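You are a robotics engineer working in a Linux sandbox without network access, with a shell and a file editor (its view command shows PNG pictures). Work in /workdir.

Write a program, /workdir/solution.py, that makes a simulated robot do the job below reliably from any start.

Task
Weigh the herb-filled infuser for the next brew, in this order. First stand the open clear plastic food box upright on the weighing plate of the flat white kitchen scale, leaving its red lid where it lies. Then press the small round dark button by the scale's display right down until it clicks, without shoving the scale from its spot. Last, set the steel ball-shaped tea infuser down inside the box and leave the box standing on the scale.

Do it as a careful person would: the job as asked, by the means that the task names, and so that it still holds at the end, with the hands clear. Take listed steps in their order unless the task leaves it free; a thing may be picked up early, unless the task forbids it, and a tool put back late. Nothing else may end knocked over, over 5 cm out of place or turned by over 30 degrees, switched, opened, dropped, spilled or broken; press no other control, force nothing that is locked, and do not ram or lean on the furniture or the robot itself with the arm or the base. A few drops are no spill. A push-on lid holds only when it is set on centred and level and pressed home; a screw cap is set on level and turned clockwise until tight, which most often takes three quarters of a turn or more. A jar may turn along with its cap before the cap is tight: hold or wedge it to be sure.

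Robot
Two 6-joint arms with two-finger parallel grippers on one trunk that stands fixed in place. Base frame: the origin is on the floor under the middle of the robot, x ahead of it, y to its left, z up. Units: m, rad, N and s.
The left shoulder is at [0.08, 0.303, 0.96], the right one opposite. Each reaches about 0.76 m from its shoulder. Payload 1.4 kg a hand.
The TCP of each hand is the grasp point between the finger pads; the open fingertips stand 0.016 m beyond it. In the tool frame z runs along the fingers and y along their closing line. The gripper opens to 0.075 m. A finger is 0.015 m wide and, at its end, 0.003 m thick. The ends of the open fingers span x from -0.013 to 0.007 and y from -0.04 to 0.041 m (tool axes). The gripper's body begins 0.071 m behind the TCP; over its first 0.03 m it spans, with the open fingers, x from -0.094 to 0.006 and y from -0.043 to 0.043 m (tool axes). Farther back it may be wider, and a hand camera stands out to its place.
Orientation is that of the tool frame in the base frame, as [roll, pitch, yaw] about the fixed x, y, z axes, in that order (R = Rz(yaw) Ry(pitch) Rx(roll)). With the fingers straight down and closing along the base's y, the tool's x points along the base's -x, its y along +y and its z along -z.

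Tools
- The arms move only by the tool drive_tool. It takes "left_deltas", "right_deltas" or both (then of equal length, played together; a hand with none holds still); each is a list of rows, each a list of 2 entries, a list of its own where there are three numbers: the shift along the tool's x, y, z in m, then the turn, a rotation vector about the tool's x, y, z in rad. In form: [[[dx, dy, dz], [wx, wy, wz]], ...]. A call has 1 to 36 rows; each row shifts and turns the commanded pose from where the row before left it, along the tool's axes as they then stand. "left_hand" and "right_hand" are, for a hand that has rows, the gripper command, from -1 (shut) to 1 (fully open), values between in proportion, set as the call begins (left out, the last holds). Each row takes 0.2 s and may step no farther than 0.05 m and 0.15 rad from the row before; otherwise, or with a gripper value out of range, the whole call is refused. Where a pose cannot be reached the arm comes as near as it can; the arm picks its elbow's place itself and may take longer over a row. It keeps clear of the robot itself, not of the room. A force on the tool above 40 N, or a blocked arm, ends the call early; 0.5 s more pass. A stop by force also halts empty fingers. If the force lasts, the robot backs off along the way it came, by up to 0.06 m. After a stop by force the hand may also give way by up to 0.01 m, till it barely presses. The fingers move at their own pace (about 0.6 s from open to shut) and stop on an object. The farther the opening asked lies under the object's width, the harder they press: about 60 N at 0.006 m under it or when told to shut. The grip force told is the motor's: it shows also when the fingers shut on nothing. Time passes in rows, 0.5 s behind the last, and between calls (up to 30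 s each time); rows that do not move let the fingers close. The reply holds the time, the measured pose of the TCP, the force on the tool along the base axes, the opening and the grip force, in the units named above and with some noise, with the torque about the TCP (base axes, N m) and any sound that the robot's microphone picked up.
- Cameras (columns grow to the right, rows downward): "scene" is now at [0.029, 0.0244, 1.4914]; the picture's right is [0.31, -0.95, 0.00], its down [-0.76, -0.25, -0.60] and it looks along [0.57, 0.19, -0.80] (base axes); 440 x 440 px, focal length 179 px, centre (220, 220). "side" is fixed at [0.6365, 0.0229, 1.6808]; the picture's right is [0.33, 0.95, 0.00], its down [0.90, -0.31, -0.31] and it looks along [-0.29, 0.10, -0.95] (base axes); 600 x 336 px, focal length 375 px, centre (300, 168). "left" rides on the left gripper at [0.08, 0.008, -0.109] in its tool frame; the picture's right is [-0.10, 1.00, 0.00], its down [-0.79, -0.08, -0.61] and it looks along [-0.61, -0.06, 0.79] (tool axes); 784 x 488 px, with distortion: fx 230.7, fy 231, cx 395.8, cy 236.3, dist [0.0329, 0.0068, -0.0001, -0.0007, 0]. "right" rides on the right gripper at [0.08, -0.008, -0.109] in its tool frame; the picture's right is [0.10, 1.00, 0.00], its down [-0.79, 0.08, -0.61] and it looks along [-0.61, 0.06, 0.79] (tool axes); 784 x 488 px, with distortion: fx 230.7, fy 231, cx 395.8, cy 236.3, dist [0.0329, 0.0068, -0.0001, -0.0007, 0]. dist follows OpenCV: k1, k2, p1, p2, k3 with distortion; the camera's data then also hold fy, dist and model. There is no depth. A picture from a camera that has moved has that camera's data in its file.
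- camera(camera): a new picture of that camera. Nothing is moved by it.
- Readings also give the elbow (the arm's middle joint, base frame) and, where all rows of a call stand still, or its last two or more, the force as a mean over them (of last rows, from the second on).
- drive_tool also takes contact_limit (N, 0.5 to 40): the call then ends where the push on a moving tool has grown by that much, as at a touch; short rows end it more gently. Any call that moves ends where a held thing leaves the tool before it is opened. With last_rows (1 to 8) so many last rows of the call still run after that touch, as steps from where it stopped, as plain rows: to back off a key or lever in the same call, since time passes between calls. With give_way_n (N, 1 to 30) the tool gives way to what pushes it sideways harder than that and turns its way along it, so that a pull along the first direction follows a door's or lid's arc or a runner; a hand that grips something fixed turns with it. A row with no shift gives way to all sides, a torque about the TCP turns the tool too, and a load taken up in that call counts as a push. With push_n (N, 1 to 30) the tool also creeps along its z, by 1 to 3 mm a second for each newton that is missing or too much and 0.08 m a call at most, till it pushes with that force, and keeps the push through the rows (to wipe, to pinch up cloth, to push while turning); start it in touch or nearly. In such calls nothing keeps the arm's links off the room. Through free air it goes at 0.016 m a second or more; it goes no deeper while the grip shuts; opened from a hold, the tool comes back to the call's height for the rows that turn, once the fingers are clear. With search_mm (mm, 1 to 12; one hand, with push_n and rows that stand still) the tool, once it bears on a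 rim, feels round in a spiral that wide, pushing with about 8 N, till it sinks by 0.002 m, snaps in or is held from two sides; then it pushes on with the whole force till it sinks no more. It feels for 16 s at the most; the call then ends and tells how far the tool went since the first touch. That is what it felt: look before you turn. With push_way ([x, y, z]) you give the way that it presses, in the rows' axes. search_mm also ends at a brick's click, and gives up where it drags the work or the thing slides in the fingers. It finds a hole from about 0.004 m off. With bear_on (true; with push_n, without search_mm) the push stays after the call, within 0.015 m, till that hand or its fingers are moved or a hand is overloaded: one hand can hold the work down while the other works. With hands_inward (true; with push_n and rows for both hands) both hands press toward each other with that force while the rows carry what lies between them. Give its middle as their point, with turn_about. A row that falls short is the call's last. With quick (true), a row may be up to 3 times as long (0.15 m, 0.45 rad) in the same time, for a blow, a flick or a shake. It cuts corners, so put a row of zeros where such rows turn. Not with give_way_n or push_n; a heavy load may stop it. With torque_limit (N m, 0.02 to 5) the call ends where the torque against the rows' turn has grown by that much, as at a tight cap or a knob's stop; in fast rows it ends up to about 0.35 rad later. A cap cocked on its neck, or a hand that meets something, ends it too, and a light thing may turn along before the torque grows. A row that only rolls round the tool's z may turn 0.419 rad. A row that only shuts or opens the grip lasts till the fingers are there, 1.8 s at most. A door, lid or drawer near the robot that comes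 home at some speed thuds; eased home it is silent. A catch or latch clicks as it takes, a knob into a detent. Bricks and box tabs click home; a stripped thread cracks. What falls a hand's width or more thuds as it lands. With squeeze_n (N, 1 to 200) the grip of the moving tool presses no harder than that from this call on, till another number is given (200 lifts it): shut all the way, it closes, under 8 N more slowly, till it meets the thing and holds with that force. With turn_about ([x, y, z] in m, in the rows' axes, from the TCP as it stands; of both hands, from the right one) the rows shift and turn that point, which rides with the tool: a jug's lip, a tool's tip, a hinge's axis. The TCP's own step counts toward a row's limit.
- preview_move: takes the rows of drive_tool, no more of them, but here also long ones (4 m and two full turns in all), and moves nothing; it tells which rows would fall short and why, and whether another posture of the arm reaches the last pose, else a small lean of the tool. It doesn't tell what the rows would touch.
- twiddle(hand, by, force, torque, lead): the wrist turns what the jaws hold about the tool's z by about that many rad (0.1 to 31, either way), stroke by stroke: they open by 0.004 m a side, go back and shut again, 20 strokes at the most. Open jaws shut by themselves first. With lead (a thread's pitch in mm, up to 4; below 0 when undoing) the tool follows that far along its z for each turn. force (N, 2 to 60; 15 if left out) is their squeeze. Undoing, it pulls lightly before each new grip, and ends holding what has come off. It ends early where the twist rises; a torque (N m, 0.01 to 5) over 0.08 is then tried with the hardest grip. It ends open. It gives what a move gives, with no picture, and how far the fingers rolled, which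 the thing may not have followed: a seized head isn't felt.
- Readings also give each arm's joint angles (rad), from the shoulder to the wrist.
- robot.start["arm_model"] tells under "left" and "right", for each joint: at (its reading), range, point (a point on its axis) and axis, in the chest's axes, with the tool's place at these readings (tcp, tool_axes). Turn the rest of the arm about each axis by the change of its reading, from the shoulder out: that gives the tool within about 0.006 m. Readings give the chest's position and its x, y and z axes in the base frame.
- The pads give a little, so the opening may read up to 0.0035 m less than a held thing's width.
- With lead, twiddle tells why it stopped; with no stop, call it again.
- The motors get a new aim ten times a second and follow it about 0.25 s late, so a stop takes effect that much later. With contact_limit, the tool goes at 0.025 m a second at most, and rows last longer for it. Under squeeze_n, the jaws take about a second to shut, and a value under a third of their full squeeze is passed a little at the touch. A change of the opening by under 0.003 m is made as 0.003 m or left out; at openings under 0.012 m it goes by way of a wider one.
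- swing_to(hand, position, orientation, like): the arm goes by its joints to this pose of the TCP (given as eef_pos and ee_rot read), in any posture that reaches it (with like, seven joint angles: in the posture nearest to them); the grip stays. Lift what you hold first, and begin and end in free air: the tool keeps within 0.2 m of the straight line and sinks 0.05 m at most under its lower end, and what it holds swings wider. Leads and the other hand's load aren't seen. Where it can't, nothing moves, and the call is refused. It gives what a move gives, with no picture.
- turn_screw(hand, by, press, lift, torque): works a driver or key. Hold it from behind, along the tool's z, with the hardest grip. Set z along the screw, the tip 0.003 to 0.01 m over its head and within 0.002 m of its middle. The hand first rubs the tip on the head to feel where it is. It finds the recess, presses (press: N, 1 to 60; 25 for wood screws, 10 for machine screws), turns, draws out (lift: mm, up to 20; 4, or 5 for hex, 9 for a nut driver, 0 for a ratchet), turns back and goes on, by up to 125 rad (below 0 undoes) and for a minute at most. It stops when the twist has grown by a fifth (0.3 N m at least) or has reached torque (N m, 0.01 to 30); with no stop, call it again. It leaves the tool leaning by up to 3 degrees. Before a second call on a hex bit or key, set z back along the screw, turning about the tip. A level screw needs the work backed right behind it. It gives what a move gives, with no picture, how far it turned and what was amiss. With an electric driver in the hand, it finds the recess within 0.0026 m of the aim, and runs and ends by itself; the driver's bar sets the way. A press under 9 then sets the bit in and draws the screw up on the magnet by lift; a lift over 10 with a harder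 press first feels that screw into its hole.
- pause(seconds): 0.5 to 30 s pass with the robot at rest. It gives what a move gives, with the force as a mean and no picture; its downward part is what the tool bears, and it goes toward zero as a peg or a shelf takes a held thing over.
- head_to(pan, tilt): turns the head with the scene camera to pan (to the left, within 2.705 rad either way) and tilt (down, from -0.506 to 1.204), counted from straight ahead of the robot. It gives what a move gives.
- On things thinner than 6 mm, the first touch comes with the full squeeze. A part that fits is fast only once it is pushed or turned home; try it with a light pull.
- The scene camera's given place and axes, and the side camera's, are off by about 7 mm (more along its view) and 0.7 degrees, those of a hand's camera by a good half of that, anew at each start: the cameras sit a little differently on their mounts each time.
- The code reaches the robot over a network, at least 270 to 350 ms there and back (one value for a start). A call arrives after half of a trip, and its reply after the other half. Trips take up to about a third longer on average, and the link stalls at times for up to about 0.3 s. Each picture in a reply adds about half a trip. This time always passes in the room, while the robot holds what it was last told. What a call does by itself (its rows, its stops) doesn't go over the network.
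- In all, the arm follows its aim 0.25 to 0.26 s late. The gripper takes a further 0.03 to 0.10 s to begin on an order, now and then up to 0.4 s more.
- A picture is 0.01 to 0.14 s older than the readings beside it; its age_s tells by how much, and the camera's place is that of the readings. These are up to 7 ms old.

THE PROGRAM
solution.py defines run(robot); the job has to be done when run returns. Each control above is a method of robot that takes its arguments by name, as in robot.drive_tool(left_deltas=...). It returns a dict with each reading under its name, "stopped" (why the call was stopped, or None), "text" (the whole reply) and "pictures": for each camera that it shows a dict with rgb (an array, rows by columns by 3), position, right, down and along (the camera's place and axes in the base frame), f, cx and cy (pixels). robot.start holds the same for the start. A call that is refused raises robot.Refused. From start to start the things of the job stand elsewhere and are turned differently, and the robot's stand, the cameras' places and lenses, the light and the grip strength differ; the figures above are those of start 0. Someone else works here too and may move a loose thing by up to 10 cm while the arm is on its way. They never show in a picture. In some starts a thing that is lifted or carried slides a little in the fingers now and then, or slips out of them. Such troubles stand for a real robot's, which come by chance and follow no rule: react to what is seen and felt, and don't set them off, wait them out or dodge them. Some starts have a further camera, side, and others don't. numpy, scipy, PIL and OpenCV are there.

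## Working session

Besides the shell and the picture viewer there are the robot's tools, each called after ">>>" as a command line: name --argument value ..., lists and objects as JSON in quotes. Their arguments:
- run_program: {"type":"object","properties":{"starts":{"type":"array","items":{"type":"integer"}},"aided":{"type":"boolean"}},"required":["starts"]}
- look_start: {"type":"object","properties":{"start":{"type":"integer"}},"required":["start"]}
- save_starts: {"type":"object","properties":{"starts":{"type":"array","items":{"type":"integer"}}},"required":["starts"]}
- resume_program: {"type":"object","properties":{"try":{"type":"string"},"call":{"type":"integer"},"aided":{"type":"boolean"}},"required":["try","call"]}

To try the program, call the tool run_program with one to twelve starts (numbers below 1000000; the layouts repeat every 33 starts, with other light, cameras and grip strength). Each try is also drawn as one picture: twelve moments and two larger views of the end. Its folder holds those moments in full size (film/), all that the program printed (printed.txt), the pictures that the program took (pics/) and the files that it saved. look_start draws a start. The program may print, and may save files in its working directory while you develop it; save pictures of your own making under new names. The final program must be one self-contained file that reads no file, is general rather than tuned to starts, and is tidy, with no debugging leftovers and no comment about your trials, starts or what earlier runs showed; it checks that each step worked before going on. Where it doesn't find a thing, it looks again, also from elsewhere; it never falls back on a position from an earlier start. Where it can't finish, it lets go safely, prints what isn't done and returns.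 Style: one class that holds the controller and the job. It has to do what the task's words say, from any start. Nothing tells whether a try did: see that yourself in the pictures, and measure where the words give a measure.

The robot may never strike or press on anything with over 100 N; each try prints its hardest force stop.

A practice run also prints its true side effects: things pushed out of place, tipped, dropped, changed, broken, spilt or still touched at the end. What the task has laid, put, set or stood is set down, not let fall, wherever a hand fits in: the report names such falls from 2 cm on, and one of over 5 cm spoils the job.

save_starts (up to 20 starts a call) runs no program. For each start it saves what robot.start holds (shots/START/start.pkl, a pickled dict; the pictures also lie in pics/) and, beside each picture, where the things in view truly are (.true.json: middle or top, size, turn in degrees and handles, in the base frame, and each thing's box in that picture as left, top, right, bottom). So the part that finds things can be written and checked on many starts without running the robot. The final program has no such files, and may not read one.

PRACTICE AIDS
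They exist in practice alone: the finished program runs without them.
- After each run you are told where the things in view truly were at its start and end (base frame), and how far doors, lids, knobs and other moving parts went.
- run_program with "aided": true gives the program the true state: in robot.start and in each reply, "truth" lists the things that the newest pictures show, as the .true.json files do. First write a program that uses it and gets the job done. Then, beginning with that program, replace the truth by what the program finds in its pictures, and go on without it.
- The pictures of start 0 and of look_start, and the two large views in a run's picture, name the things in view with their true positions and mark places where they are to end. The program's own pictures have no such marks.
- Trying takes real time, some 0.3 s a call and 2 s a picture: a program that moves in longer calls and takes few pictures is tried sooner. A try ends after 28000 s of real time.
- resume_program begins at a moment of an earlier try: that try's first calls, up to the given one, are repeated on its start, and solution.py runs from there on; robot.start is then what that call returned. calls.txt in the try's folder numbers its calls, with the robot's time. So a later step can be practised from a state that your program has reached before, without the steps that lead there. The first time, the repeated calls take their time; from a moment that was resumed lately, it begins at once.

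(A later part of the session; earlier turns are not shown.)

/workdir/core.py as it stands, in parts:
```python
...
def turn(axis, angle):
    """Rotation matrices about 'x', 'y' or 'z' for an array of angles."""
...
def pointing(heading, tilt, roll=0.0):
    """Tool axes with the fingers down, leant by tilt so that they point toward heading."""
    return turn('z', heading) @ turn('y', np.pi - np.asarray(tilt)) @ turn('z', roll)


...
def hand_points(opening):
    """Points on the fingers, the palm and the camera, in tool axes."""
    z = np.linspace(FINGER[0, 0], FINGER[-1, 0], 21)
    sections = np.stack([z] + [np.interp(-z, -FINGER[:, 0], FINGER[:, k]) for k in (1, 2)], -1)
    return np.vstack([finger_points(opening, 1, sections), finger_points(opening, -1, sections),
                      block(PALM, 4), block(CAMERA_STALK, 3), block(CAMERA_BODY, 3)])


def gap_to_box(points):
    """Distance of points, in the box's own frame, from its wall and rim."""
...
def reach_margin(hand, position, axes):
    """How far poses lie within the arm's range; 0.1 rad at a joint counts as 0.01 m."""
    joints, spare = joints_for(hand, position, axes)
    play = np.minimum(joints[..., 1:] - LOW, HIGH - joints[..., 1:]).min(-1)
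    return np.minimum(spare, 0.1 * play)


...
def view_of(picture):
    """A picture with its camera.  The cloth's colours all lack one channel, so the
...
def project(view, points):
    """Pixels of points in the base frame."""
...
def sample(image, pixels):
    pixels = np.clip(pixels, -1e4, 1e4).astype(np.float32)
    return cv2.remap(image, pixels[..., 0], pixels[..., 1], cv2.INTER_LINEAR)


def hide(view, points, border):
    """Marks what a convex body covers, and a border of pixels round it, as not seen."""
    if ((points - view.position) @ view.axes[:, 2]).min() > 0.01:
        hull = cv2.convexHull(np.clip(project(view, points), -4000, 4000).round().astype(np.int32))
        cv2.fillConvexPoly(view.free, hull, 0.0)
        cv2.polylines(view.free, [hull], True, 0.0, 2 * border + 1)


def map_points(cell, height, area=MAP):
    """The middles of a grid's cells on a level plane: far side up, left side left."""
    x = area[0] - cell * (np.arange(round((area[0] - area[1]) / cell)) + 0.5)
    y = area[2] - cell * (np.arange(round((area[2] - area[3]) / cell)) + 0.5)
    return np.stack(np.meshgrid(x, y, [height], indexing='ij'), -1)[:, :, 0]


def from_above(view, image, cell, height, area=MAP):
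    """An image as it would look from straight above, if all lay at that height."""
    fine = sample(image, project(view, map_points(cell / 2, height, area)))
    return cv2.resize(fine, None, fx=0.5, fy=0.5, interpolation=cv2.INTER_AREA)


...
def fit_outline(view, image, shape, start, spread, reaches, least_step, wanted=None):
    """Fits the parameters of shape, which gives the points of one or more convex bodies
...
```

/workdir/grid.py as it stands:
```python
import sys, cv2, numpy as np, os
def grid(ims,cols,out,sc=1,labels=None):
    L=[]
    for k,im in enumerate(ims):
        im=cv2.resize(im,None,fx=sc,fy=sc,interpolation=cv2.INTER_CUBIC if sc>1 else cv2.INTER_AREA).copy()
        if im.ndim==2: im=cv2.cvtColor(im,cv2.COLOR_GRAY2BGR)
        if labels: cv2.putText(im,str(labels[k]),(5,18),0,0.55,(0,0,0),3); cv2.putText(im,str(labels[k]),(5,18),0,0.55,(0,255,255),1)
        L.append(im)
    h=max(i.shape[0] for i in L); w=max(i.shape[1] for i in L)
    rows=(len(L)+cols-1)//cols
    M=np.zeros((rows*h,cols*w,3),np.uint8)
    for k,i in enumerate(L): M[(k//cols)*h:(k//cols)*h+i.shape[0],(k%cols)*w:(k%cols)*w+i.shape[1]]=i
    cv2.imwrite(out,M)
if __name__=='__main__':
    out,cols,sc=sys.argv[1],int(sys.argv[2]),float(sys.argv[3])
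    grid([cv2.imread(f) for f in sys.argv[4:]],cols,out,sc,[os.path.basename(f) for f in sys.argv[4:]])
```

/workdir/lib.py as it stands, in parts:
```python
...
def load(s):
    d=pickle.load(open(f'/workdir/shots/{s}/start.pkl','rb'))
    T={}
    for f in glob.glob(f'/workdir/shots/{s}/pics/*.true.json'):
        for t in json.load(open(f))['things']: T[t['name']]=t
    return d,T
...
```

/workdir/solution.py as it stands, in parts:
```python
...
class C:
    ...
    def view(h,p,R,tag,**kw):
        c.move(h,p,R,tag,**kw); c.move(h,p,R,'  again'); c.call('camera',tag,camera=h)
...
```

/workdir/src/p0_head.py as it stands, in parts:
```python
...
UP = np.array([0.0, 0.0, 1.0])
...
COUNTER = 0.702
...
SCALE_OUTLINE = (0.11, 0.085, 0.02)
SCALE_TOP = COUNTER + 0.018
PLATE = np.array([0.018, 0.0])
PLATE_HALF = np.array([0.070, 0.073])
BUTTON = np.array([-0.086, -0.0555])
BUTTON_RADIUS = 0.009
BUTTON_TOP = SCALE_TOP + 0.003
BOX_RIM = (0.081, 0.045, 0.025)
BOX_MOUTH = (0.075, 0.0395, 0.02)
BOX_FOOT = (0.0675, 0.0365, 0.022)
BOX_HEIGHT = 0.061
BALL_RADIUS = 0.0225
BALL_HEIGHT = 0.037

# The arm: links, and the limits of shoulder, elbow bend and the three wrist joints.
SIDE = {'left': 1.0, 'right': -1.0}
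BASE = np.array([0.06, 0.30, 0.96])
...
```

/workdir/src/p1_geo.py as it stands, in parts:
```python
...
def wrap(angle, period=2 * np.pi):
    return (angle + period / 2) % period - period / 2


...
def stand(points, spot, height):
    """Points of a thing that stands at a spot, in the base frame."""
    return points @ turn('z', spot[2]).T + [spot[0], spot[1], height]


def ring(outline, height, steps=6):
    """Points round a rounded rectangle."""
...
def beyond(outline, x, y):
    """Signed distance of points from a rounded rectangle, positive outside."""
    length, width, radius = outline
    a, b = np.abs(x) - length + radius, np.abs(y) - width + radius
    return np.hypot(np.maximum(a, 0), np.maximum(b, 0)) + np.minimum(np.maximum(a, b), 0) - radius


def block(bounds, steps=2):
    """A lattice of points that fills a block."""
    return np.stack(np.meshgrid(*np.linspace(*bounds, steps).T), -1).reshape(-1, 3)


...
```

```bash
cd /workdir; python3 - <<'E'
s=open('src/p0_head.py').read()
s=s.replace('''BALL_HEIGHT = 0.037
''','''BALL_HEIGHT = 0.037
LID_OUTLINE = (0.083, 0.048, 0.025)
LID_HEIGHT = 0.036
''')
s+='''
# The job.
PARK = (0.24, 0.52, 0.99)
HEAD_TILT = 0.95
SAFE_HEIGHT = COUNTER + 0.10
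BOX_OPENING = 0.04
BOX_GRIP_DEPTH = 0.012
BOX_DRAFT = 0.06
BOX_SQUEEZE = 20
CARRY_HEIGHT = 0.04
BALL_SQUEEZE = 25
BALL_IN_HAND = np.array([-0.001, 0.0, 0.007])
BALL_RELEASE_OPENING = 0.054
PRESS_POINT = np.array([0.004, 0.0, 0.016])
'''
open('src/p0_head.py','w').write(s)
E
cat > src/p3_find.py <<'E'


# ---------------------------------------------------------------- finding the things

def body(*rings):
    return np.vstack([ring(outline, height) for outline, height in rings])


def disc(radius):
    return radius, radius, radius


BOX_BODY = body((BOX_RIM, BOX_HEIGHT - 0.0005), (BOX_RIM, BOX_HEIGHT - 0.0035), (BOX_FOOT, 0.004))
SCALE_BODY = body((SCALE_OUTLINE, 0.0175), (SCALE_OUTLINE, 0.015))
BUTTON_BODY = body((disc(BUTTON_RADIUS), 0.0025), (disc(BUTTON_RADIUS), 0.0))
LID_BODY = body((LID_OUTLINE, LID_HEIGHT - 0.004), (LID_OUTLINE, LID_HEIGHT - 0.012))
# The ball's lower half mirrors the cloth; what shows is its bright cap.
BALL_CAP = body((disc(0.019), 0.026), (disc(0.014), 0.035), (disc(0.014), 0.021))


def paleness(view):
    """The picture on a scale from 0 (cloth) to 1 (white)."""
    points = map_points(0.01, COUNTER, (0.95, 0.35, 0.5, -0.5))
    pixels = project(view, points)
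    levels = sample(view.pale, pixels)[sample(view.free, pixels) > 0.99]
    if len(levels) < 100:
        levels = view.pale
    cloth = np.percentile(levels, 35)
    white = max(np.percentile(levels, 98), cloth + 80)
    return ((view.pale - cloth) / (white - cloth)).astype(np.float32)


def likely_spots(view, image, outline, height, allowed, count):
    """The spots where an outline, level at that height, best holds the image's bright
    part and has a dark band round it; allowed tells where on the counter to search."""
    cell = 0.006
    points = map_points(cell, height)
    top = from_above(view, np.dstack([image * view.free, view.free]), cell, height)
    half = int((np.hypot(*outline[:2]) + 0.02) / cell)
    x, y = -cell * np.mgrid[-half:half + 1, -half:half + 1]
    headings = [0.0] if outline[0] == outline[1] else np.arange(18) * np.pi / 18
    scores = []
    for heading in headings:
        out = beyond(outline, x * np.cos(heading) + y * np.sin(heading), y * np.cos(heading) - x * np.sin(heading))
        means = []
        for part in (out < -0.003, (out > 0.005) & (out < 0.02)):
            total = cv2.filter2D(top, -1, (part / part.sum()).astype(np.float32), borderType=cv2.BORDER_CONSTANT)
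            means.append((total[..., 0] / np.maximum(total[..., 1], 0.05), total[..., 1]))
        (inside, seen), (round_it, _) = means
        scores.append((inside - round_it) * np.minimum(1, seen / 0.7) * allowed(points))
    scores = np.array(scores)
    spots = []
    for _ in range(count):
        k, i, j = np.unravel_index(scores.argmax(), scores.shape)
        if scores[k, i, j] < 0.2:
            break
        spots.append(np.array([*points[i, j, :2], headings[k]]))
        scores[:, max(i - 4, 0):i + 5, max(j - 4, 0):j + 5] = 0
    return spots


def fit_thing(view, image, points, spot, height, doubt, least_step):
    """Fits the spot of a body that stands at that height, starting within doubt of it."""
    distance = np.linalg.norm([spot[0], spot[1], height] - view.position)
    first = max(2.5, doubt * view.focal[0] / distance)
    reaches = np.geomspace(first, 2.0, 4 if first > 6 else 3)
    return fit_outline(view, image, lambda value: [stand(points, value, height)], spot,
                       [2 * doubt, 2 * doubt, 0.3], reaches, least_step)


def within_reach(points, hands=SIDE):
    distances = [np.linalg.norm(points[..., :2] - BASE[:2] * [1, SIDE[hand]], axis=-1) for hand in hands]
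    return np.min(distances, 0) < 0.76


def best_fit(fits, least_match, least_seen=0.35):
    fits = [fit for fit in fits if fit.match >= least_match and fit.seen >= least_seen]
    return max(fits, key=lambda fit: fit.match * fit.seen ** 0.3).value if fits else None


def find_scale(view, near=None):
    """The scale's spot, heading away from the display; None if it isn't in the picture."""
    def fit(spot):
        return fit_thing(view, view.pale, SCALE_BODY, spot, COUNTER, 0.012, 25)

    if near is not None:
        return best_fit([fit(near)], 0.6, 0.3)
    white = np.clip((paleness(view) - 0.55) / 0.2, 0, 1)
    spot = best_fit(map(fit, likely_spots(view, white, SCALE_OUTLINE, SCALE_TOP, within_reach, 2)), 0.6)
    if spot is None:
        return None
    panel = block(np.array([[-0.096, -0.062, 0], [-0.076, 0.035, 0]]), 12)[None]
    ends = [spot, spot + [0, 0, np.pi]]
    spot = min(ends, key=lambda end: np.percentile(sample(view.pale, project(view, stand(panel, end, SCALE_TOP))), 25))
    return np.array([spot[0], spot[1], wrap(spot[2])])


def find_button(view, scale):
    """The middle of the button's top, or None."""
    start = [*stand(np.append(BUTTON, 0), scale, 0)[:2], 0.0]
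    spot = best_fit([fit_thing(view, -view.pale, BUTTON_BODY, start, SCALE_TOP, 0.005, 25)], 0.75, 0.4)
    return None if spot is None else np.array([spot[0], spot[1], BUTTON_TOP])


def find_box(view, near=None):
    """The spot of the box standing on the cloth, or None."""
    def fit(spot):
        return fit_thing(view, view.pale, BOX_BODY, spot, COUNTER, 0.014, 12)

    if near is not None:
        return best_fit([fit(near)], 0.7)
    film = np.clip((paleness(view) - 0.08) / 0.2, 0, 1)
    spots = likely_spots(view, film, BOX_RIM, COUNTER + 0.7 * BOX_HEIGHT, within_reach, 4)
    return best_fit(map(fit, spots), 0.7)


def find_ball(view, near=None):
    """The spot of the infuser lying on the cloth, or None."""
    def fit(spot):
        return fit_thing(view, cv2.GaussianBlur(view.pale, (0, 0), 0.8), BALL_CAP, spot, COUNTER, 0.008, 10)

    def allowed(points):
        return within_reach(points) if near is None else np.linalg.norm(points[..., :2] - near[:2], axis=-1) < 0.02

    bright = np.clip((paleness(view) - 0.1) / 0.4, 0, 1)
    return best_fit(map(fit, likely_spots(view, bright, disc(0.016), COUNTER + 0.028, allowed, 1)), 0.4, 0.6)


def find_lid(view):
    """The red lid's spot, or None."""
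    redness = view.rgb[..., 0] - view.rgb[..., 1]
    red = np.clip((redness / np.percentile(redness, 99.8) - 0.6) / 0.25, 0, 1).astype(np.float32)
    spots = likely_spots(view, red, LID_OUTLINE, COUNTER + LID_HEIGHT, lambda points: np.abs(points[..., 1]) < 0.5, 1)
    return spots[0] if spots else None
E
cat > mk.sh <<'E'
cd /workdir; cat src/p0_head.py src/p1_geo.py src/p2_vis.py src/p3_find.py > core.py
E
sh mk.sh; cat > t_coarse.py <<'E'
from core import *
from lib import load,grid
import time
np.set_printoptions(precision=1,suppress=True,linewidth=200)
for cam in ('scene','side'):
  for s in range(20):
    d,T=load(s); v=view_of(d['pictures'][cam]); t=time.time()
    sc=find_scale(v)
    if sc is not None: hide(v,stand(SCALE_BODY,sc,COUNTER),2)
    b=find_box(v)
    if b is not None: hide(v,stand(BOX_BODY,b,COUNTER),2)
    i=find_ball(v); l=find_lid(v)
    def e(x,n,off,per):
        if x is None: return 'None'
        return str(np.r_[(x[:2]-T[n]['centre'][:2])*1000,np.degrees(wrap(x[2]-np.radians(T[n]['yaw']+off),per))][:3 if per>1 else 2])
    print(cam,s,'scale',e(sc,'kitchen scale',90,2*np.pi),'box',e(b,'food box',0,np.pi),'ball',e(i,'steel tea infuser',0,.1),'lid',None if l is None else l*[1000,1000,57.3],'%.1f'%(time.time()-t))
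E
python3 t_coarse.py
```

```text
scene 0 scale None box [-7.8  6.5  1.9] ball [-377.4 -299.5] lid [747. 255.  80.] 0.7
scene 1 scale [-8.4 11.4 -0.2] box [-10.3   6.4   0.3] ball [-6.4  9. ] lid [753. 261.  80.] 0.7
scene 2 scale [1.6 4.2 0.1] box [ 1.6  0.3 -0.7] ball [-407.5 -257. ] lid [753. 201.  90.] 0.6
scene 3 scale [22.2  2.1  0.5] box [21.1  3.3  1.4] ball [26.4 -7.3] lid [831. 153.  90.] 0.7
scene 4 scale None box [  8.7 -11.8  -0.5] ball [  4.3 -15.8] lid [765. 183.  90.] 0.7
scene 5 scale [ -11.1    2.6 -179.7] box [-11.7   0.4  -0.5] ball [-257.  -305.7] lid [741. 249.  90.] 0.6
scene 6 scale None box [-14.8   5.9   1.2] ball [-174.  -337.5] lid [735. 255.  90.] 0.6
scene 7 scale [-7.2  0.1 -0.2] box [-2.1  3.2  2.5] ball [-294.6 -271.2] lid [753. 147.  90.] 0.6
scene 8 scale [  -4.9    2.2 -179.4] box [-6.6 -0.4  1.1] ball [-155.4  939.3] lid [795. 153.  90.] 0.6
scene 9 scale None box [-10.3  14.4   2.2] ball [-30.6 188.2] lid [795. 213.  90.] 0.6
scene 10 scale None box [ 1.3 19.2 -0.2] ball [ 8.7 18.5] lid [711. 219.  90.] 0.6
scene 11 scale [-4.2 -0.3 -0.6] box [-1.1 -1.3  1.1] ball [-5.2  0.6] lid [801. 147.  90.] 0.6
scene 12 scale None box [-9.6 18.1  0.4] ball [ 96.5 147. ] lid [741. 219.  90.] 0.6
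scene 13 scale [-10.8  -0.3  -0. ] box [-12.7  -1.6   2.9] ball [-8.7 -3.2] lid [807. 201.  70.] 0.6
scene 14 scale None box [-8.3 -7.5 -3.3] ball [-244.6 -291. ] lid [795. 189.  80.] 0.6
scene 15 scale [ 5.6 -2.  -0.2] box [ 6.9 -1.5 -0.7] ball [ 7.  -2.2] lid [759. 195.  90.] 0.6
scene 16 scale [13.9  7.1 -0.2] box [16.8  6.7  1.6] ball [13.4  0.5] lid [825. 255.  90.] 0.6
scene 17 scale [-1.5 -3.1  0. ] box [ 0.4 -2.6  0.1] ball [ 109.8 -444.1] lid [705. 195.  90.] 0.6
scene 18 scale [ -12.    -3.  -179.8] box [-9.5 -8.6  5.8] ball [ -68.8 -325.4] lid [741. 147.  80.] 0.6
scene 19 scale None box [-1.3 17.6 -1.1] ball [-376.3 -173.1] lid [753. 219.  90.] 0.6
side 0 scale [ 1.2 -0.5 -0.1] box [ 2.6 -3.2  0.7] ball [ 1.  -0.4] lid [771. 243.  90.] 0.6
side 1 scale [-1.  12.3 -0.2] box [-1.2 11.1 -0.5] ball [ 2.2 14.3] lid [765. 255.  90.] 0.6
side 2 scale [-0.2  3.  -0.2] box None ball [-0.9  3.2] lid [765. 195.  90.] 0.6
side 3 scale [1.8 3.2 0.3] box [0.9 1.8 0.4] ball [2.1 2.6] lid [819. 153.  90.] 0.6
side 4 scale [12.8 -4.6 -0.4] box [12.6 -3.6  0.4] ball [-245.6  969. ] lid [759. 195.  70.] 0.6
side 5 scale [7.3 9.2 0.3] box [5.2 9.6 0.4] ball [9.9 7.6] lid [771. 261.  90.] 0.6
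side 6 scale [ 3.1 -0.8  0.8] box [ 0.7 -0.7  0.8] ball None lid [771. 255.  90.] 0.6
side 7 scale [-0.4 -5.1 -0.2] box [-0.7 -7.5 -0. ] ball [ 0.2 -4. ] lid [765. 141.  90.] 0.6
side 8 scale [1.8 5.  0.2] box [ 1.9  6.4 -0.1] ball [3.  1.7] lid [819. 159.  90.] 0.6
side 9 scale [ 2.8 -5.8  0.2] box [ 2.3 -4.6  0.5] ball [ 4.  -8.7] lid [819. 201.  90.] 0.6
side 10 scale [ -1.2 -12.    0.5] box None ball [ -0.7 -12.7] lid [717. 183.  90.] 0.6
side 11 scale [3.7 3.5 0.3] box [4.2 1.9 0.2] ball [-0. 12.] lid [819. 153.  90.] 0.6
side 12 scale [-1.3 -4.  -0.1] box [ 0.  -3.6  0.3] ball [-1.6 -5. ] lid [771. 195.  90.] 0.6
side 13 scale [-3.  -6.4 -0.4] box [-2.4 -5.8 -0.7] ball [-4.1 -9.1] lid [813. 195.  90.] 0.6
side 14 scale [-0.4 -1.9  0.1] box [-0.3 -3.7 -0.5] ball [ 0.6 -2.7] lid [813. 201.  90.] 0.6
side 15 scale [ 5.9 -4.1 -0.1] box None ball [ 5.8 -5.5] lid [771. 195.  90.] 0.6
side 16 scale [ 6.7  7.5 -0.1] box [7.7 7.4 0.4] ball [6.6 7.4] lid [813. 255.  80.] 0.6
side 17 scale [-4.8 -9.2  0.6] box [ 354.4 -641.8  -80.7] ball [ -3.6 -12.8] lid [411. 471.  60.] 0.6
side 18 scale [ 0.9  4.5 -0.6] box None ball [1.2 3.5] lid [765. 153.  90.] 0.6
side 19 scale [ -5.  -13.1   0.3] box [ 312.6 -132.2  -38. ] ball [ -4.9 -14.5] lid [861. 399. 150.] 0.6
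```

```bash
cd /workdir; cat > src/p4_plan.py <<'E'


# ---------------------------------------------------------------- planning

def choices(**ranges):
    """Every combination of the given values, as flat arrays by name."""
    grids = np.meshgrid(*ranges.values(), indexing='ij')
    return SimpleNamespace(**{name: grid.ravel() for name, grid in zip(ranges, grids)})


def degrees(first, last, step):
    return np.radians(np.arange(first, last + step / 2, step))


def lack(value, wanted):
    """By how many mm a margin falls short of the wanted one."""
    return 1000 * np.maximum(wanted - value, 0)


def placed(points, position, axes):
    """Tool points at many poses."""
    return points @ np.swapaxes(axes, -1, -2) + position[..., None, :]


def relative_to(spot, height, points):
    return (points - [spot[0], spot[1], height]) @ turn('z', spot[2])


def gap_to_things(points, things):
    """The least distance of each set of points from things given as (outline, spot, top)."""
    gap = np.full(points.shape[:-2], 1.0)
    for outline, spot, top in things:
        x, y, z = np.moveaxis(relative_to(spot, top, points), -1, 0)
        gap = np.minimum(gap, np.maximum(beyond(outline, x, y), z).min(-1))
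    return gap


def reach_along(hand, position, axes, rise):
    """The reach margin at a pose and straight above it."""
    return np.minimum(reach_margin(hand, position, axes), reach_margin(hand, position + rise * UP, axes))


def ball_entries(options):
    """Ways to hold the ball over the box's floor, in the box's frame: TCP, axes, cost."""
    axes = pointing(options.heading, options.tilt, options.roll)
    middle = np.stack([options.x, options.y, BALL_HEIGHT / 2 + 0.002 + options.drop], -1)
    position = middle - axes @ BALL_IN_HAND
    points = placed(hand_points(BALL_RELEASE_OPENING), position, axes)
    fingers = points[:, :FINGER_POINTS]
    astride = np.maximum(-beyond(BOX_MOUTH, fingers[..., 0], fingers[..., 1]), fingers[..., 2] - BOX_HEIGHT)
    gap = np.min([gap_to_box(points).min(1), points[..., 2].min(1), astride.min(1) + 0.004,
                  -beyond(BOX_FOOT, options.x, options.y) - BALL_RADIUS + 0.001], 0)
    cost = (100 * options.drop + 0.5 * lack(-options.drop, -0.014) + 0.15 * lack(gap, 0.007) + lack(gap, 0.004)
            + 0.1 * options.tilt + 0.2 * np.abs(options.roll) + 5 * np.abs(options.x))
    return position, axes, cost


def ball_entry_table():
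    """The better part of a coarse grid of ball entries."""
    options = choices(heading=degrees(0, 345, 15), tilt=degrees(15, 60, 5), roll=degrees(-45, 45, 15),
                      x=[-0.02, 0.0, 0.02], y=[-0.005, 0.0, 0.005], drop=[0.0, 0.005, 0.01, 0.014, 0.017])
    names = vars(options)
    costs = [ball_entries(SimpleNamespace(**{name: names[name][part] for name in names}))[2]
             for part in np.array_split(np.arange(len(options.x)), 40)]
    keep = np.concatenate(costs) < 4.5
    options = SimpleNamespace(**{name: names[name][keep] for name in names})
    return options, ball_entries(options)


def ball_entry_costs(entries, box, offset):
    position, axes, cost = entries
    margin = reach_along('right', stand(position, box, SCALE_TOP) - offset, turn('z', box[2]) @ axes, 0.06)
    return cost + 0.05 * lack(margin, 0.025) + 0.4 * lack(margin, 0.010)


def plan_ball_entry(table, box, offset):
    """The TCP's pose at which the ball is let go in a box that stands on the scale."""
    options, entries = table
    costs = ball_entry_costs(entries, box, offset)
    for scale in (1.0, 0.5, 0.25):
        best = {name: values[costs.argmin()] for name, values in vars(options).items()}
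        steps = dict(heading=0.13, tilt=0.045, roll=0.13, x=0.01, y=0.003, drop=0.0025)
        options = choices(**{name: best[name] + scale * step * np.array([-1, 0, 1]) for name, step in steps.items()})
        options.drop = np.maximum(options.drop, 0)
        entries = ball_entries(options)
        costs = ball_entry_costs(entries, box, offset)
    k = costs.argmin()
    return SimpleNamespace(position=stand(entries[0][k], box, SCALE_TOP), axes=turn('z', box[2]) @ entries[1][k],
                           tilt=options.tilt[k], roll=options.roll[k], drop=options.drop[k], cost=costs[k])


def plan_reach(hand, target, point, opening, things, offset, tilt, roll=0.0):
    """The best pose that brings a point of the tool to a target from above, clear of the
    things, with about that tilt."""
    outward = np.arctan2(target[1] - BASE[1] * SIDE[hand], target[0] - BASE[0])
    options = choices(aside=degrees(-100, 100, 5), tilt=degrees(0, 55, 2.5))
    axes = pointing(outward + options.aside, options.tilt, roll)
    position = target - axes @ point
    points = placed(hand_points(opening), position, axes)
    gap = np.minimum(gap_to_things(points, things), points[:, FINGER_POINTS:, 2].min(1) - COUNTER - 0.005)
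    margin = reach_along(hand, position - offset, axes, 0.08)
    cost = (3 * np.abs(options.tilt - tilt) + 0.5 * np.abs(options.aside)
            + 0.1 * lack(gap, 0.018) + lack(gap, 0.006) + 0.05 * lack(margin, 0.03) + 0.5 * lack(margin, 0.012))
    k = cost.argmin()
    return SimpleNamespace(position=position[k], axes=axes[k], cost=cost[k])


def box_grips():
    """Pinches of the box's wall, in the box's frame: TCP, axes, cost."""
    options = choices(wall=np.arange(4), facing=[1, -1], along=[-0.03, -0.02, -0.01, 0.0, 0.01], tilt=degrees(0, 55, 5))
    normal = options.wall * np.pi / 2
    short = options.wall % 2 == 0
    out = np.where(short, BOX_MOUTH[0], BOX_MOUTH[1]) + 0.001
    position = np.stack([out, options.facing * options.along, np.full_like(out, BOX_HEIGHT - BOX_GRIP_DEPTH)], -1)
    position = (turn('z', normal) @ position[..., None])[..., 0]
    axes = turn('z', normal) @ turn('y', BOX_DRAFT) @ pointing(options.facing * np.pi / 2, options.tilt)
    gap = gap_to_box(placed(hand_points(BOX_OPENING), position, axes)).min(1)
    pinched = relative_to((0, 0, 0), 0, placed(hand_points(0.0)[:FINGER_POINTS], position, axes))
    sideways = np.abs(np.where(short[:, None], pinched[..., 1], pinched[..., 0]))
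    straight = np.where(short, BOX_RIM[1], BOX_RIM[0]) - BOX_RIM[2]
    curved = np.where(pinched[..., 2] < BOX_HEIGHT, sideways, 0).max(1) - straight
    cost = (1.0 * short + 30 * np.abs(options.along) + 0.6 * np.abs(options.tilt - 0.25)
            + 0.3 * lack(gap, 0.006) + 0.3 * lack(-curved, -0.003))
    return position, axes, cost


def carry_spots(start, end, grip_axes, count=9):
    """Spots from start to end, turning the way that keeps the left wrist unwound."""
    def wound(spot):
        ahead = -(turn('z', spot[2]) @ grip_axes)[..., :2, 0]
        outward = np.arctan2(spot[1] - BASE[1], spot[0] - BASE[0])
        return outward + wrap(np.arctan2(ahead[..., 1], ahead[..., 0]) - outward)

    end = np.array([end[0], end[1], start[2] + wound(end) - wound(start)])
    return np.linspace(start, end, count)


def held_at(spot, height, grip):
    """The TCP's pose when the held box stands at this spot and height."""
    return stand(grip[0], spot, height), turn('z', spot[2]) @ grip[1]


def plan_box_move(box, goals, goal_height, things, offset, grips):
    """The best grip and goal, from goals given as (spot, cost), for the left hand."""
    position, axes = held_at(box, COUNTER, grips)
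    points = placed(hand_points(BOX_OPENING), position, axes)
    gap = np.minimum(gap_to_things(points, things), points[..., 2].min(1) - COUNTER - 0.005)
    margin = reach_along('left', position - offset, axes, 0.07)
    first = (grips[2] + 0.1 * lack(gap, 0.012) + lack(gap, 0.004)
             + 0.04 * lack(margin, 0.03) + 0.5 * lack(margin, 0.012))
    plans = []
    for spot, cost in goals:
        position, axes = held_at(spot, goal_height, grips)
        margin = reach_along('left', position - offset, axes, 0.05)
        total = first + cost + 0.04 * lack(margin, 0.025) + 0.5 * lack(margin, 0.010)
        plans += [(total[k], k, spot) for k in np.argsort(total)[:3]]
    for cost, k, spot in sorted(plans, key=lambda plan: plan[0])[:40]:
        grip = grips[0][k], grips[1][k]
        way = [held_at(step, COUNTER + CARRY_HEIGHT, grip) for step in carry_spots(box, spot, grip[1])]
        if min(reach_margin('left', position - offset, axes) for position, axes in way) > 0.004:
            return SimpleNamespace(grip=grip, goal=spot, cost=cost)
    return None


def plate_goals(scale, table, offset):
    """Spots for the box on the weighing plate, with a cost that favours the plate's middle
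    and an easy way in for the ball."""
    middle = stand(np.append(PLATE, 0), scale, 0)[:2]
    button = stand(np.append(BUTTON, 0), scale, 0)
    goals = []
    for back in (0.0, 0.01, 0.02, 0.028):
        for way in degrees(-40, 40, 20) if back else [0.0]:
            for heading in degrees(0, 170, 10):
                spot = np.array([middle[0] - back * np.cos(way), middle[1] - back * np.sin(way), heading])
                foot = relative_to(scale, 0, stand(ring(BOX_FOOT, 0), spot, 0))[:, :2] - PLATE
                overhang = (np.abs(foot) - PLATE_HALF).max()
                room = beyond(BOX_RIM, *relative_to(spot, 0, button)[:2])
                cost = (ball_entry_costs(table[1], spot, offset).min() + 30 * back + 1500 * back ** 2
                        + 0.15 * lack(-overhang, -0.002) + 0.04 * lack(room, 0.05) + 0.3 * lack(room, 0.03))
                goals += [(spot, cost), (spot + [0, 0, np.pi], cost)]
    return goals
E
python3 - <<'E'
s=open('/workdir/src/p0_head.py').read()
s=s.replace("PALM = ","FINGER_POINTS = 2 * 21 * 4\nPALM = ")
open('/workdir/src/p0_head.py','w').write(s)
E
sed -i 's/p3_find.py >/p3_find.py src\/p4_plan.py >/' mk.sh; sh mk.sh; cat > t_plan2.py <<'E'
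from core import *
from lib import load
import time,sys
np.set_printoptions(precision=1,suppress=True,linewidth=200)
t=time.time(); table=ball_entry_table(); grips=box_grips(); print(len(table[0].x),time.time()-t)
def tilt(A): return np.degrees(np.arccos(-A[2,2]))
for s in range(20):
    d,T=load(s); t=time.time(); z=np.zeros(3)
    sp=lambda n,o=0: np.array([*T[n]['centre'][:2],np.radians(T[n]['yaw']+o)])
    sc,b,i=sp('kitchen scale',90),sp('food box'),sp('steel tea infuser')
    things=[(SCALE_OUTLINE,sc,SCALE_TOP)]
    goals=plate_goals(sc,table,z)
    p=plan_box_move(b,goals,SCALE_TOP,things,z,grips)
    if p is None: print(s,'None'); continue
    e=plan_ball_entry(table,p.goal,z)
    btn=stand(np.append(BUTTON,0),sc,BUTTON_TOP)
    pr=plan_reach('right',btn,PRESS_POINT,0,[(BOX_RIM,p.goal,SCALE_TOP+BOX_HEIGHT),(disc(BALL_RADIUS),i,COUNTER+BALL_HEIGHT)],z,0.25)
    pk=plan_reach('right',np.array([i[0],i[1],COUNTER+.0185]),BALL_IN_HAND,.075,things,z,min(e.tilt,0.6))
    off=(p.goal[:2]-T['kitchen scale pan']['top'][:2])*1000
    print(s,'cost %.1f best %.1f'%(p.cost,min(c for _,c in goals)),'grip',p.grip[0]*1000,'tilt %.0f'%tilt(p.grip[1]),'off',off,'yaw %.0f'%np.degrees(wrap(p.goal[2],np.pi)),'m %.0f'%(1000*reach_margin('left',*held_at(p.goal,SCALE_TOP,p.grip))),
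      '| entry %.1f tilt %.0f roll %.0f drop %.0f m %.0f'%(e.cost,np.degrees(e.tilt),np.degrees(e.roll),e.drop*1000,1000*reach_margin('right',e.position,e.axes)),'| press %.1f %.0f | pick %.1f %.0f'%(pr.cost,tilt(pr.axes),pk.cost,tilt(pk.axes)),'%.1fs'%(time.time()-t))
E
python3 t_plan2.py
```

```text
8068 1.8631222248077393
0 cost 0.1 best 0.1 grip [ -0.  -40.5  49. ] tilt 15 off [-0.   0.4] yaw -70 m 77 | entry 0.1 tilt 29 roll 0 drop 0 m 33 | press 0.0 15 | pick 0.0 30 1.5s
1 cost 1.7 best 1.5 grip [ 0.  40.5 49. ] tilt 35 off [ 0.1 -0.4] yaw -10 m 34 | entry 1.0 tilt 48 roll -26 drop 6 m 28 | press 0.3 20 | pick 0.0 35 1.5s
2 cost 0.4 best 0.2 grip [ 0.  40.5 49. ] tilt 30 off [0.4 0.3] yaw -60 m 47 | entry 0.1 tilt 36 roll 0 drop 1 m 31 | press 0.0 15 | pick 0.0 35 1.6s
3 cost 0.4 best 0.0 grip [ 0.  40.5 49. ] tilt 50 off [-0.3  0.4] yaw -70 m 30 | entry 0.0 tilt 25 roll 0 drop 0 m 32 | press 0.0 15 | pick 0.1 28 1.5s
4 cost 0.2 best 0.0 grip [ -0.  -40.5  49. ] tilt 25 off [-0.2  0.6] yaw -30 m 32 | entry 0.0 tilt 22 roll 0 drop 0 m 33 | press 0.0 15 | pick 0.0 23 1.5s
5 cost 0.1 best 0.1 grip [ 0.  40.5 49. ] tilt 15 off [0.3 0. ] yaw -60 m 79 | entry 0.1 tilt 30 roll 0 drop 0 m 31 | press 0.0 15 | pick 0.0 30 1.5s
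6 cost 10.1 best 9.6 grip [ 0.  40.5 49. ] tilt 55 off [-26. -10.] yaw -20 m 29 | entry 4.2 tilt 54 roll -30 drop 16 m 11 | press 1.2 38 | pick 0.0 35 1.5s
7 cost 0.1 best 0.0 grip [ 0.  40.5 49. ] tilt 20 off [-0.3  0.4] yaw -80 m 40 | entry 0.0 tilt 15 roll 0 drop 0 m 33 | press 0.1 15 | pick 0.7 28 1.5s
8 cost 0.7 best 0.1 grip [ 0.  40.5 49. ] tilt 40 off [-0.2  0.5] yaw -50 m 30 | entry 0.0 tilt 28 roll 0 drop 0 m 33 | press 0.0 15 | pick 0.0 28 1.5s
9 cost 1.4 best 1.1 grip [ 0.  40.5 49. ] tilt 35 off [0.4 0.3] yaw -20 m 33 | entry 0.7 tilt 42 roll -21 drop 4 m 30 | press 0.2 18 | pick 0.0 35 1.5s
10 cost 0.4 best 0.1 grip [ 0.  40.5 49. ] tilt 45 off [-0.  -0.3] yaw -70 m 39 | entry 0.1 tilt 31 roll 0 drop 0 m 31 | press 0.0 15 | pick 0.1 33 1.5s
11 cost 2.8 best 1.5 grip [ 30.  -40.5  49. ] tilt 55 off [-0.   0.3] yaw -20 m 27 | entry 1.0 tilt 46 roll -28 drop 7 m 27 | press 0.5 20 | pick 0.0 35 1.5s
12 cost 1.7 best 1.3 grip [ -0.  -40.5  49. ] tilt 40 off [0. 0.] yaw -20 m 36 | entry 0.9 tilt 44 roll -24 drop 6 m 28 | press 0.5 23 | pick 0.0 35 1.6s
13 cost 1.2 best 1.0 grip [ 0.  40.5 49. ] tilt 40 off [0.1 0.4] yaw -60 m 58 | entry 0.5 tilt 41 roll 0 drop 1 m 27 | press 0.2 18 | pick 0.0 35 1.7s
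14 cost 0.1 best 0.0 grip [ -0.  -40.5  49. ] tilt 20 off [-0.4 -0.3] yaw -80 m 34 | entry 0.0 tilt 22 roll 0 drop 0 m 33 | press 0.2 18 | pick 0.4 23 1.7s
15 cost 5.8 best 2.8 grip [-30.   40.5  49. ] tilt 55 off [-9.   3.8] yaw -20 m 25 | entry 1.8 tilt 53 roll -30 drop 9 m 17 | press 1.1 35 | pick 0.0 35 1.4s
16 cost 2.1 best 1.6 grip [ 0.  40.5 49. ] tilt 40 off [0. 0.] yaw -20 m 38 | entry 1.3 tilt 51 roll -30 drop 8 m 24 | press 0.5 23 | pick 0.0 35 1.4s
17 cost 0.0 best 0.0 grip [ 0.  40.5 49. ] tilt 15 off [ 0.1 -0.4] yaw -80 m 65 | entry 0.0 tilt 10 roll 0 drop 0 m 58 | press 0.2 18 | pick 0.3 10 1.5s
18 cost 0.3 best 0.0 grip [ 0.  40.5 49. ] tilt 30 off [ 0.2 -0.3] yaw -70 m 29 | entry 0.0 tilt 25 roll 0 drop 0 m 32 | press 0.0 15 | pick 0.0 25 1.4s
19 cost 0.1 best 0.1 grip [ -0.  -40.5  49. ] tilt 20 off [-0.   0.3] yaw -60 m 35 | entry 0.1 tilt 30 roll 0 drop 0 m 32 | press 0.0 15 | pick 0.0 30 1.5s
```

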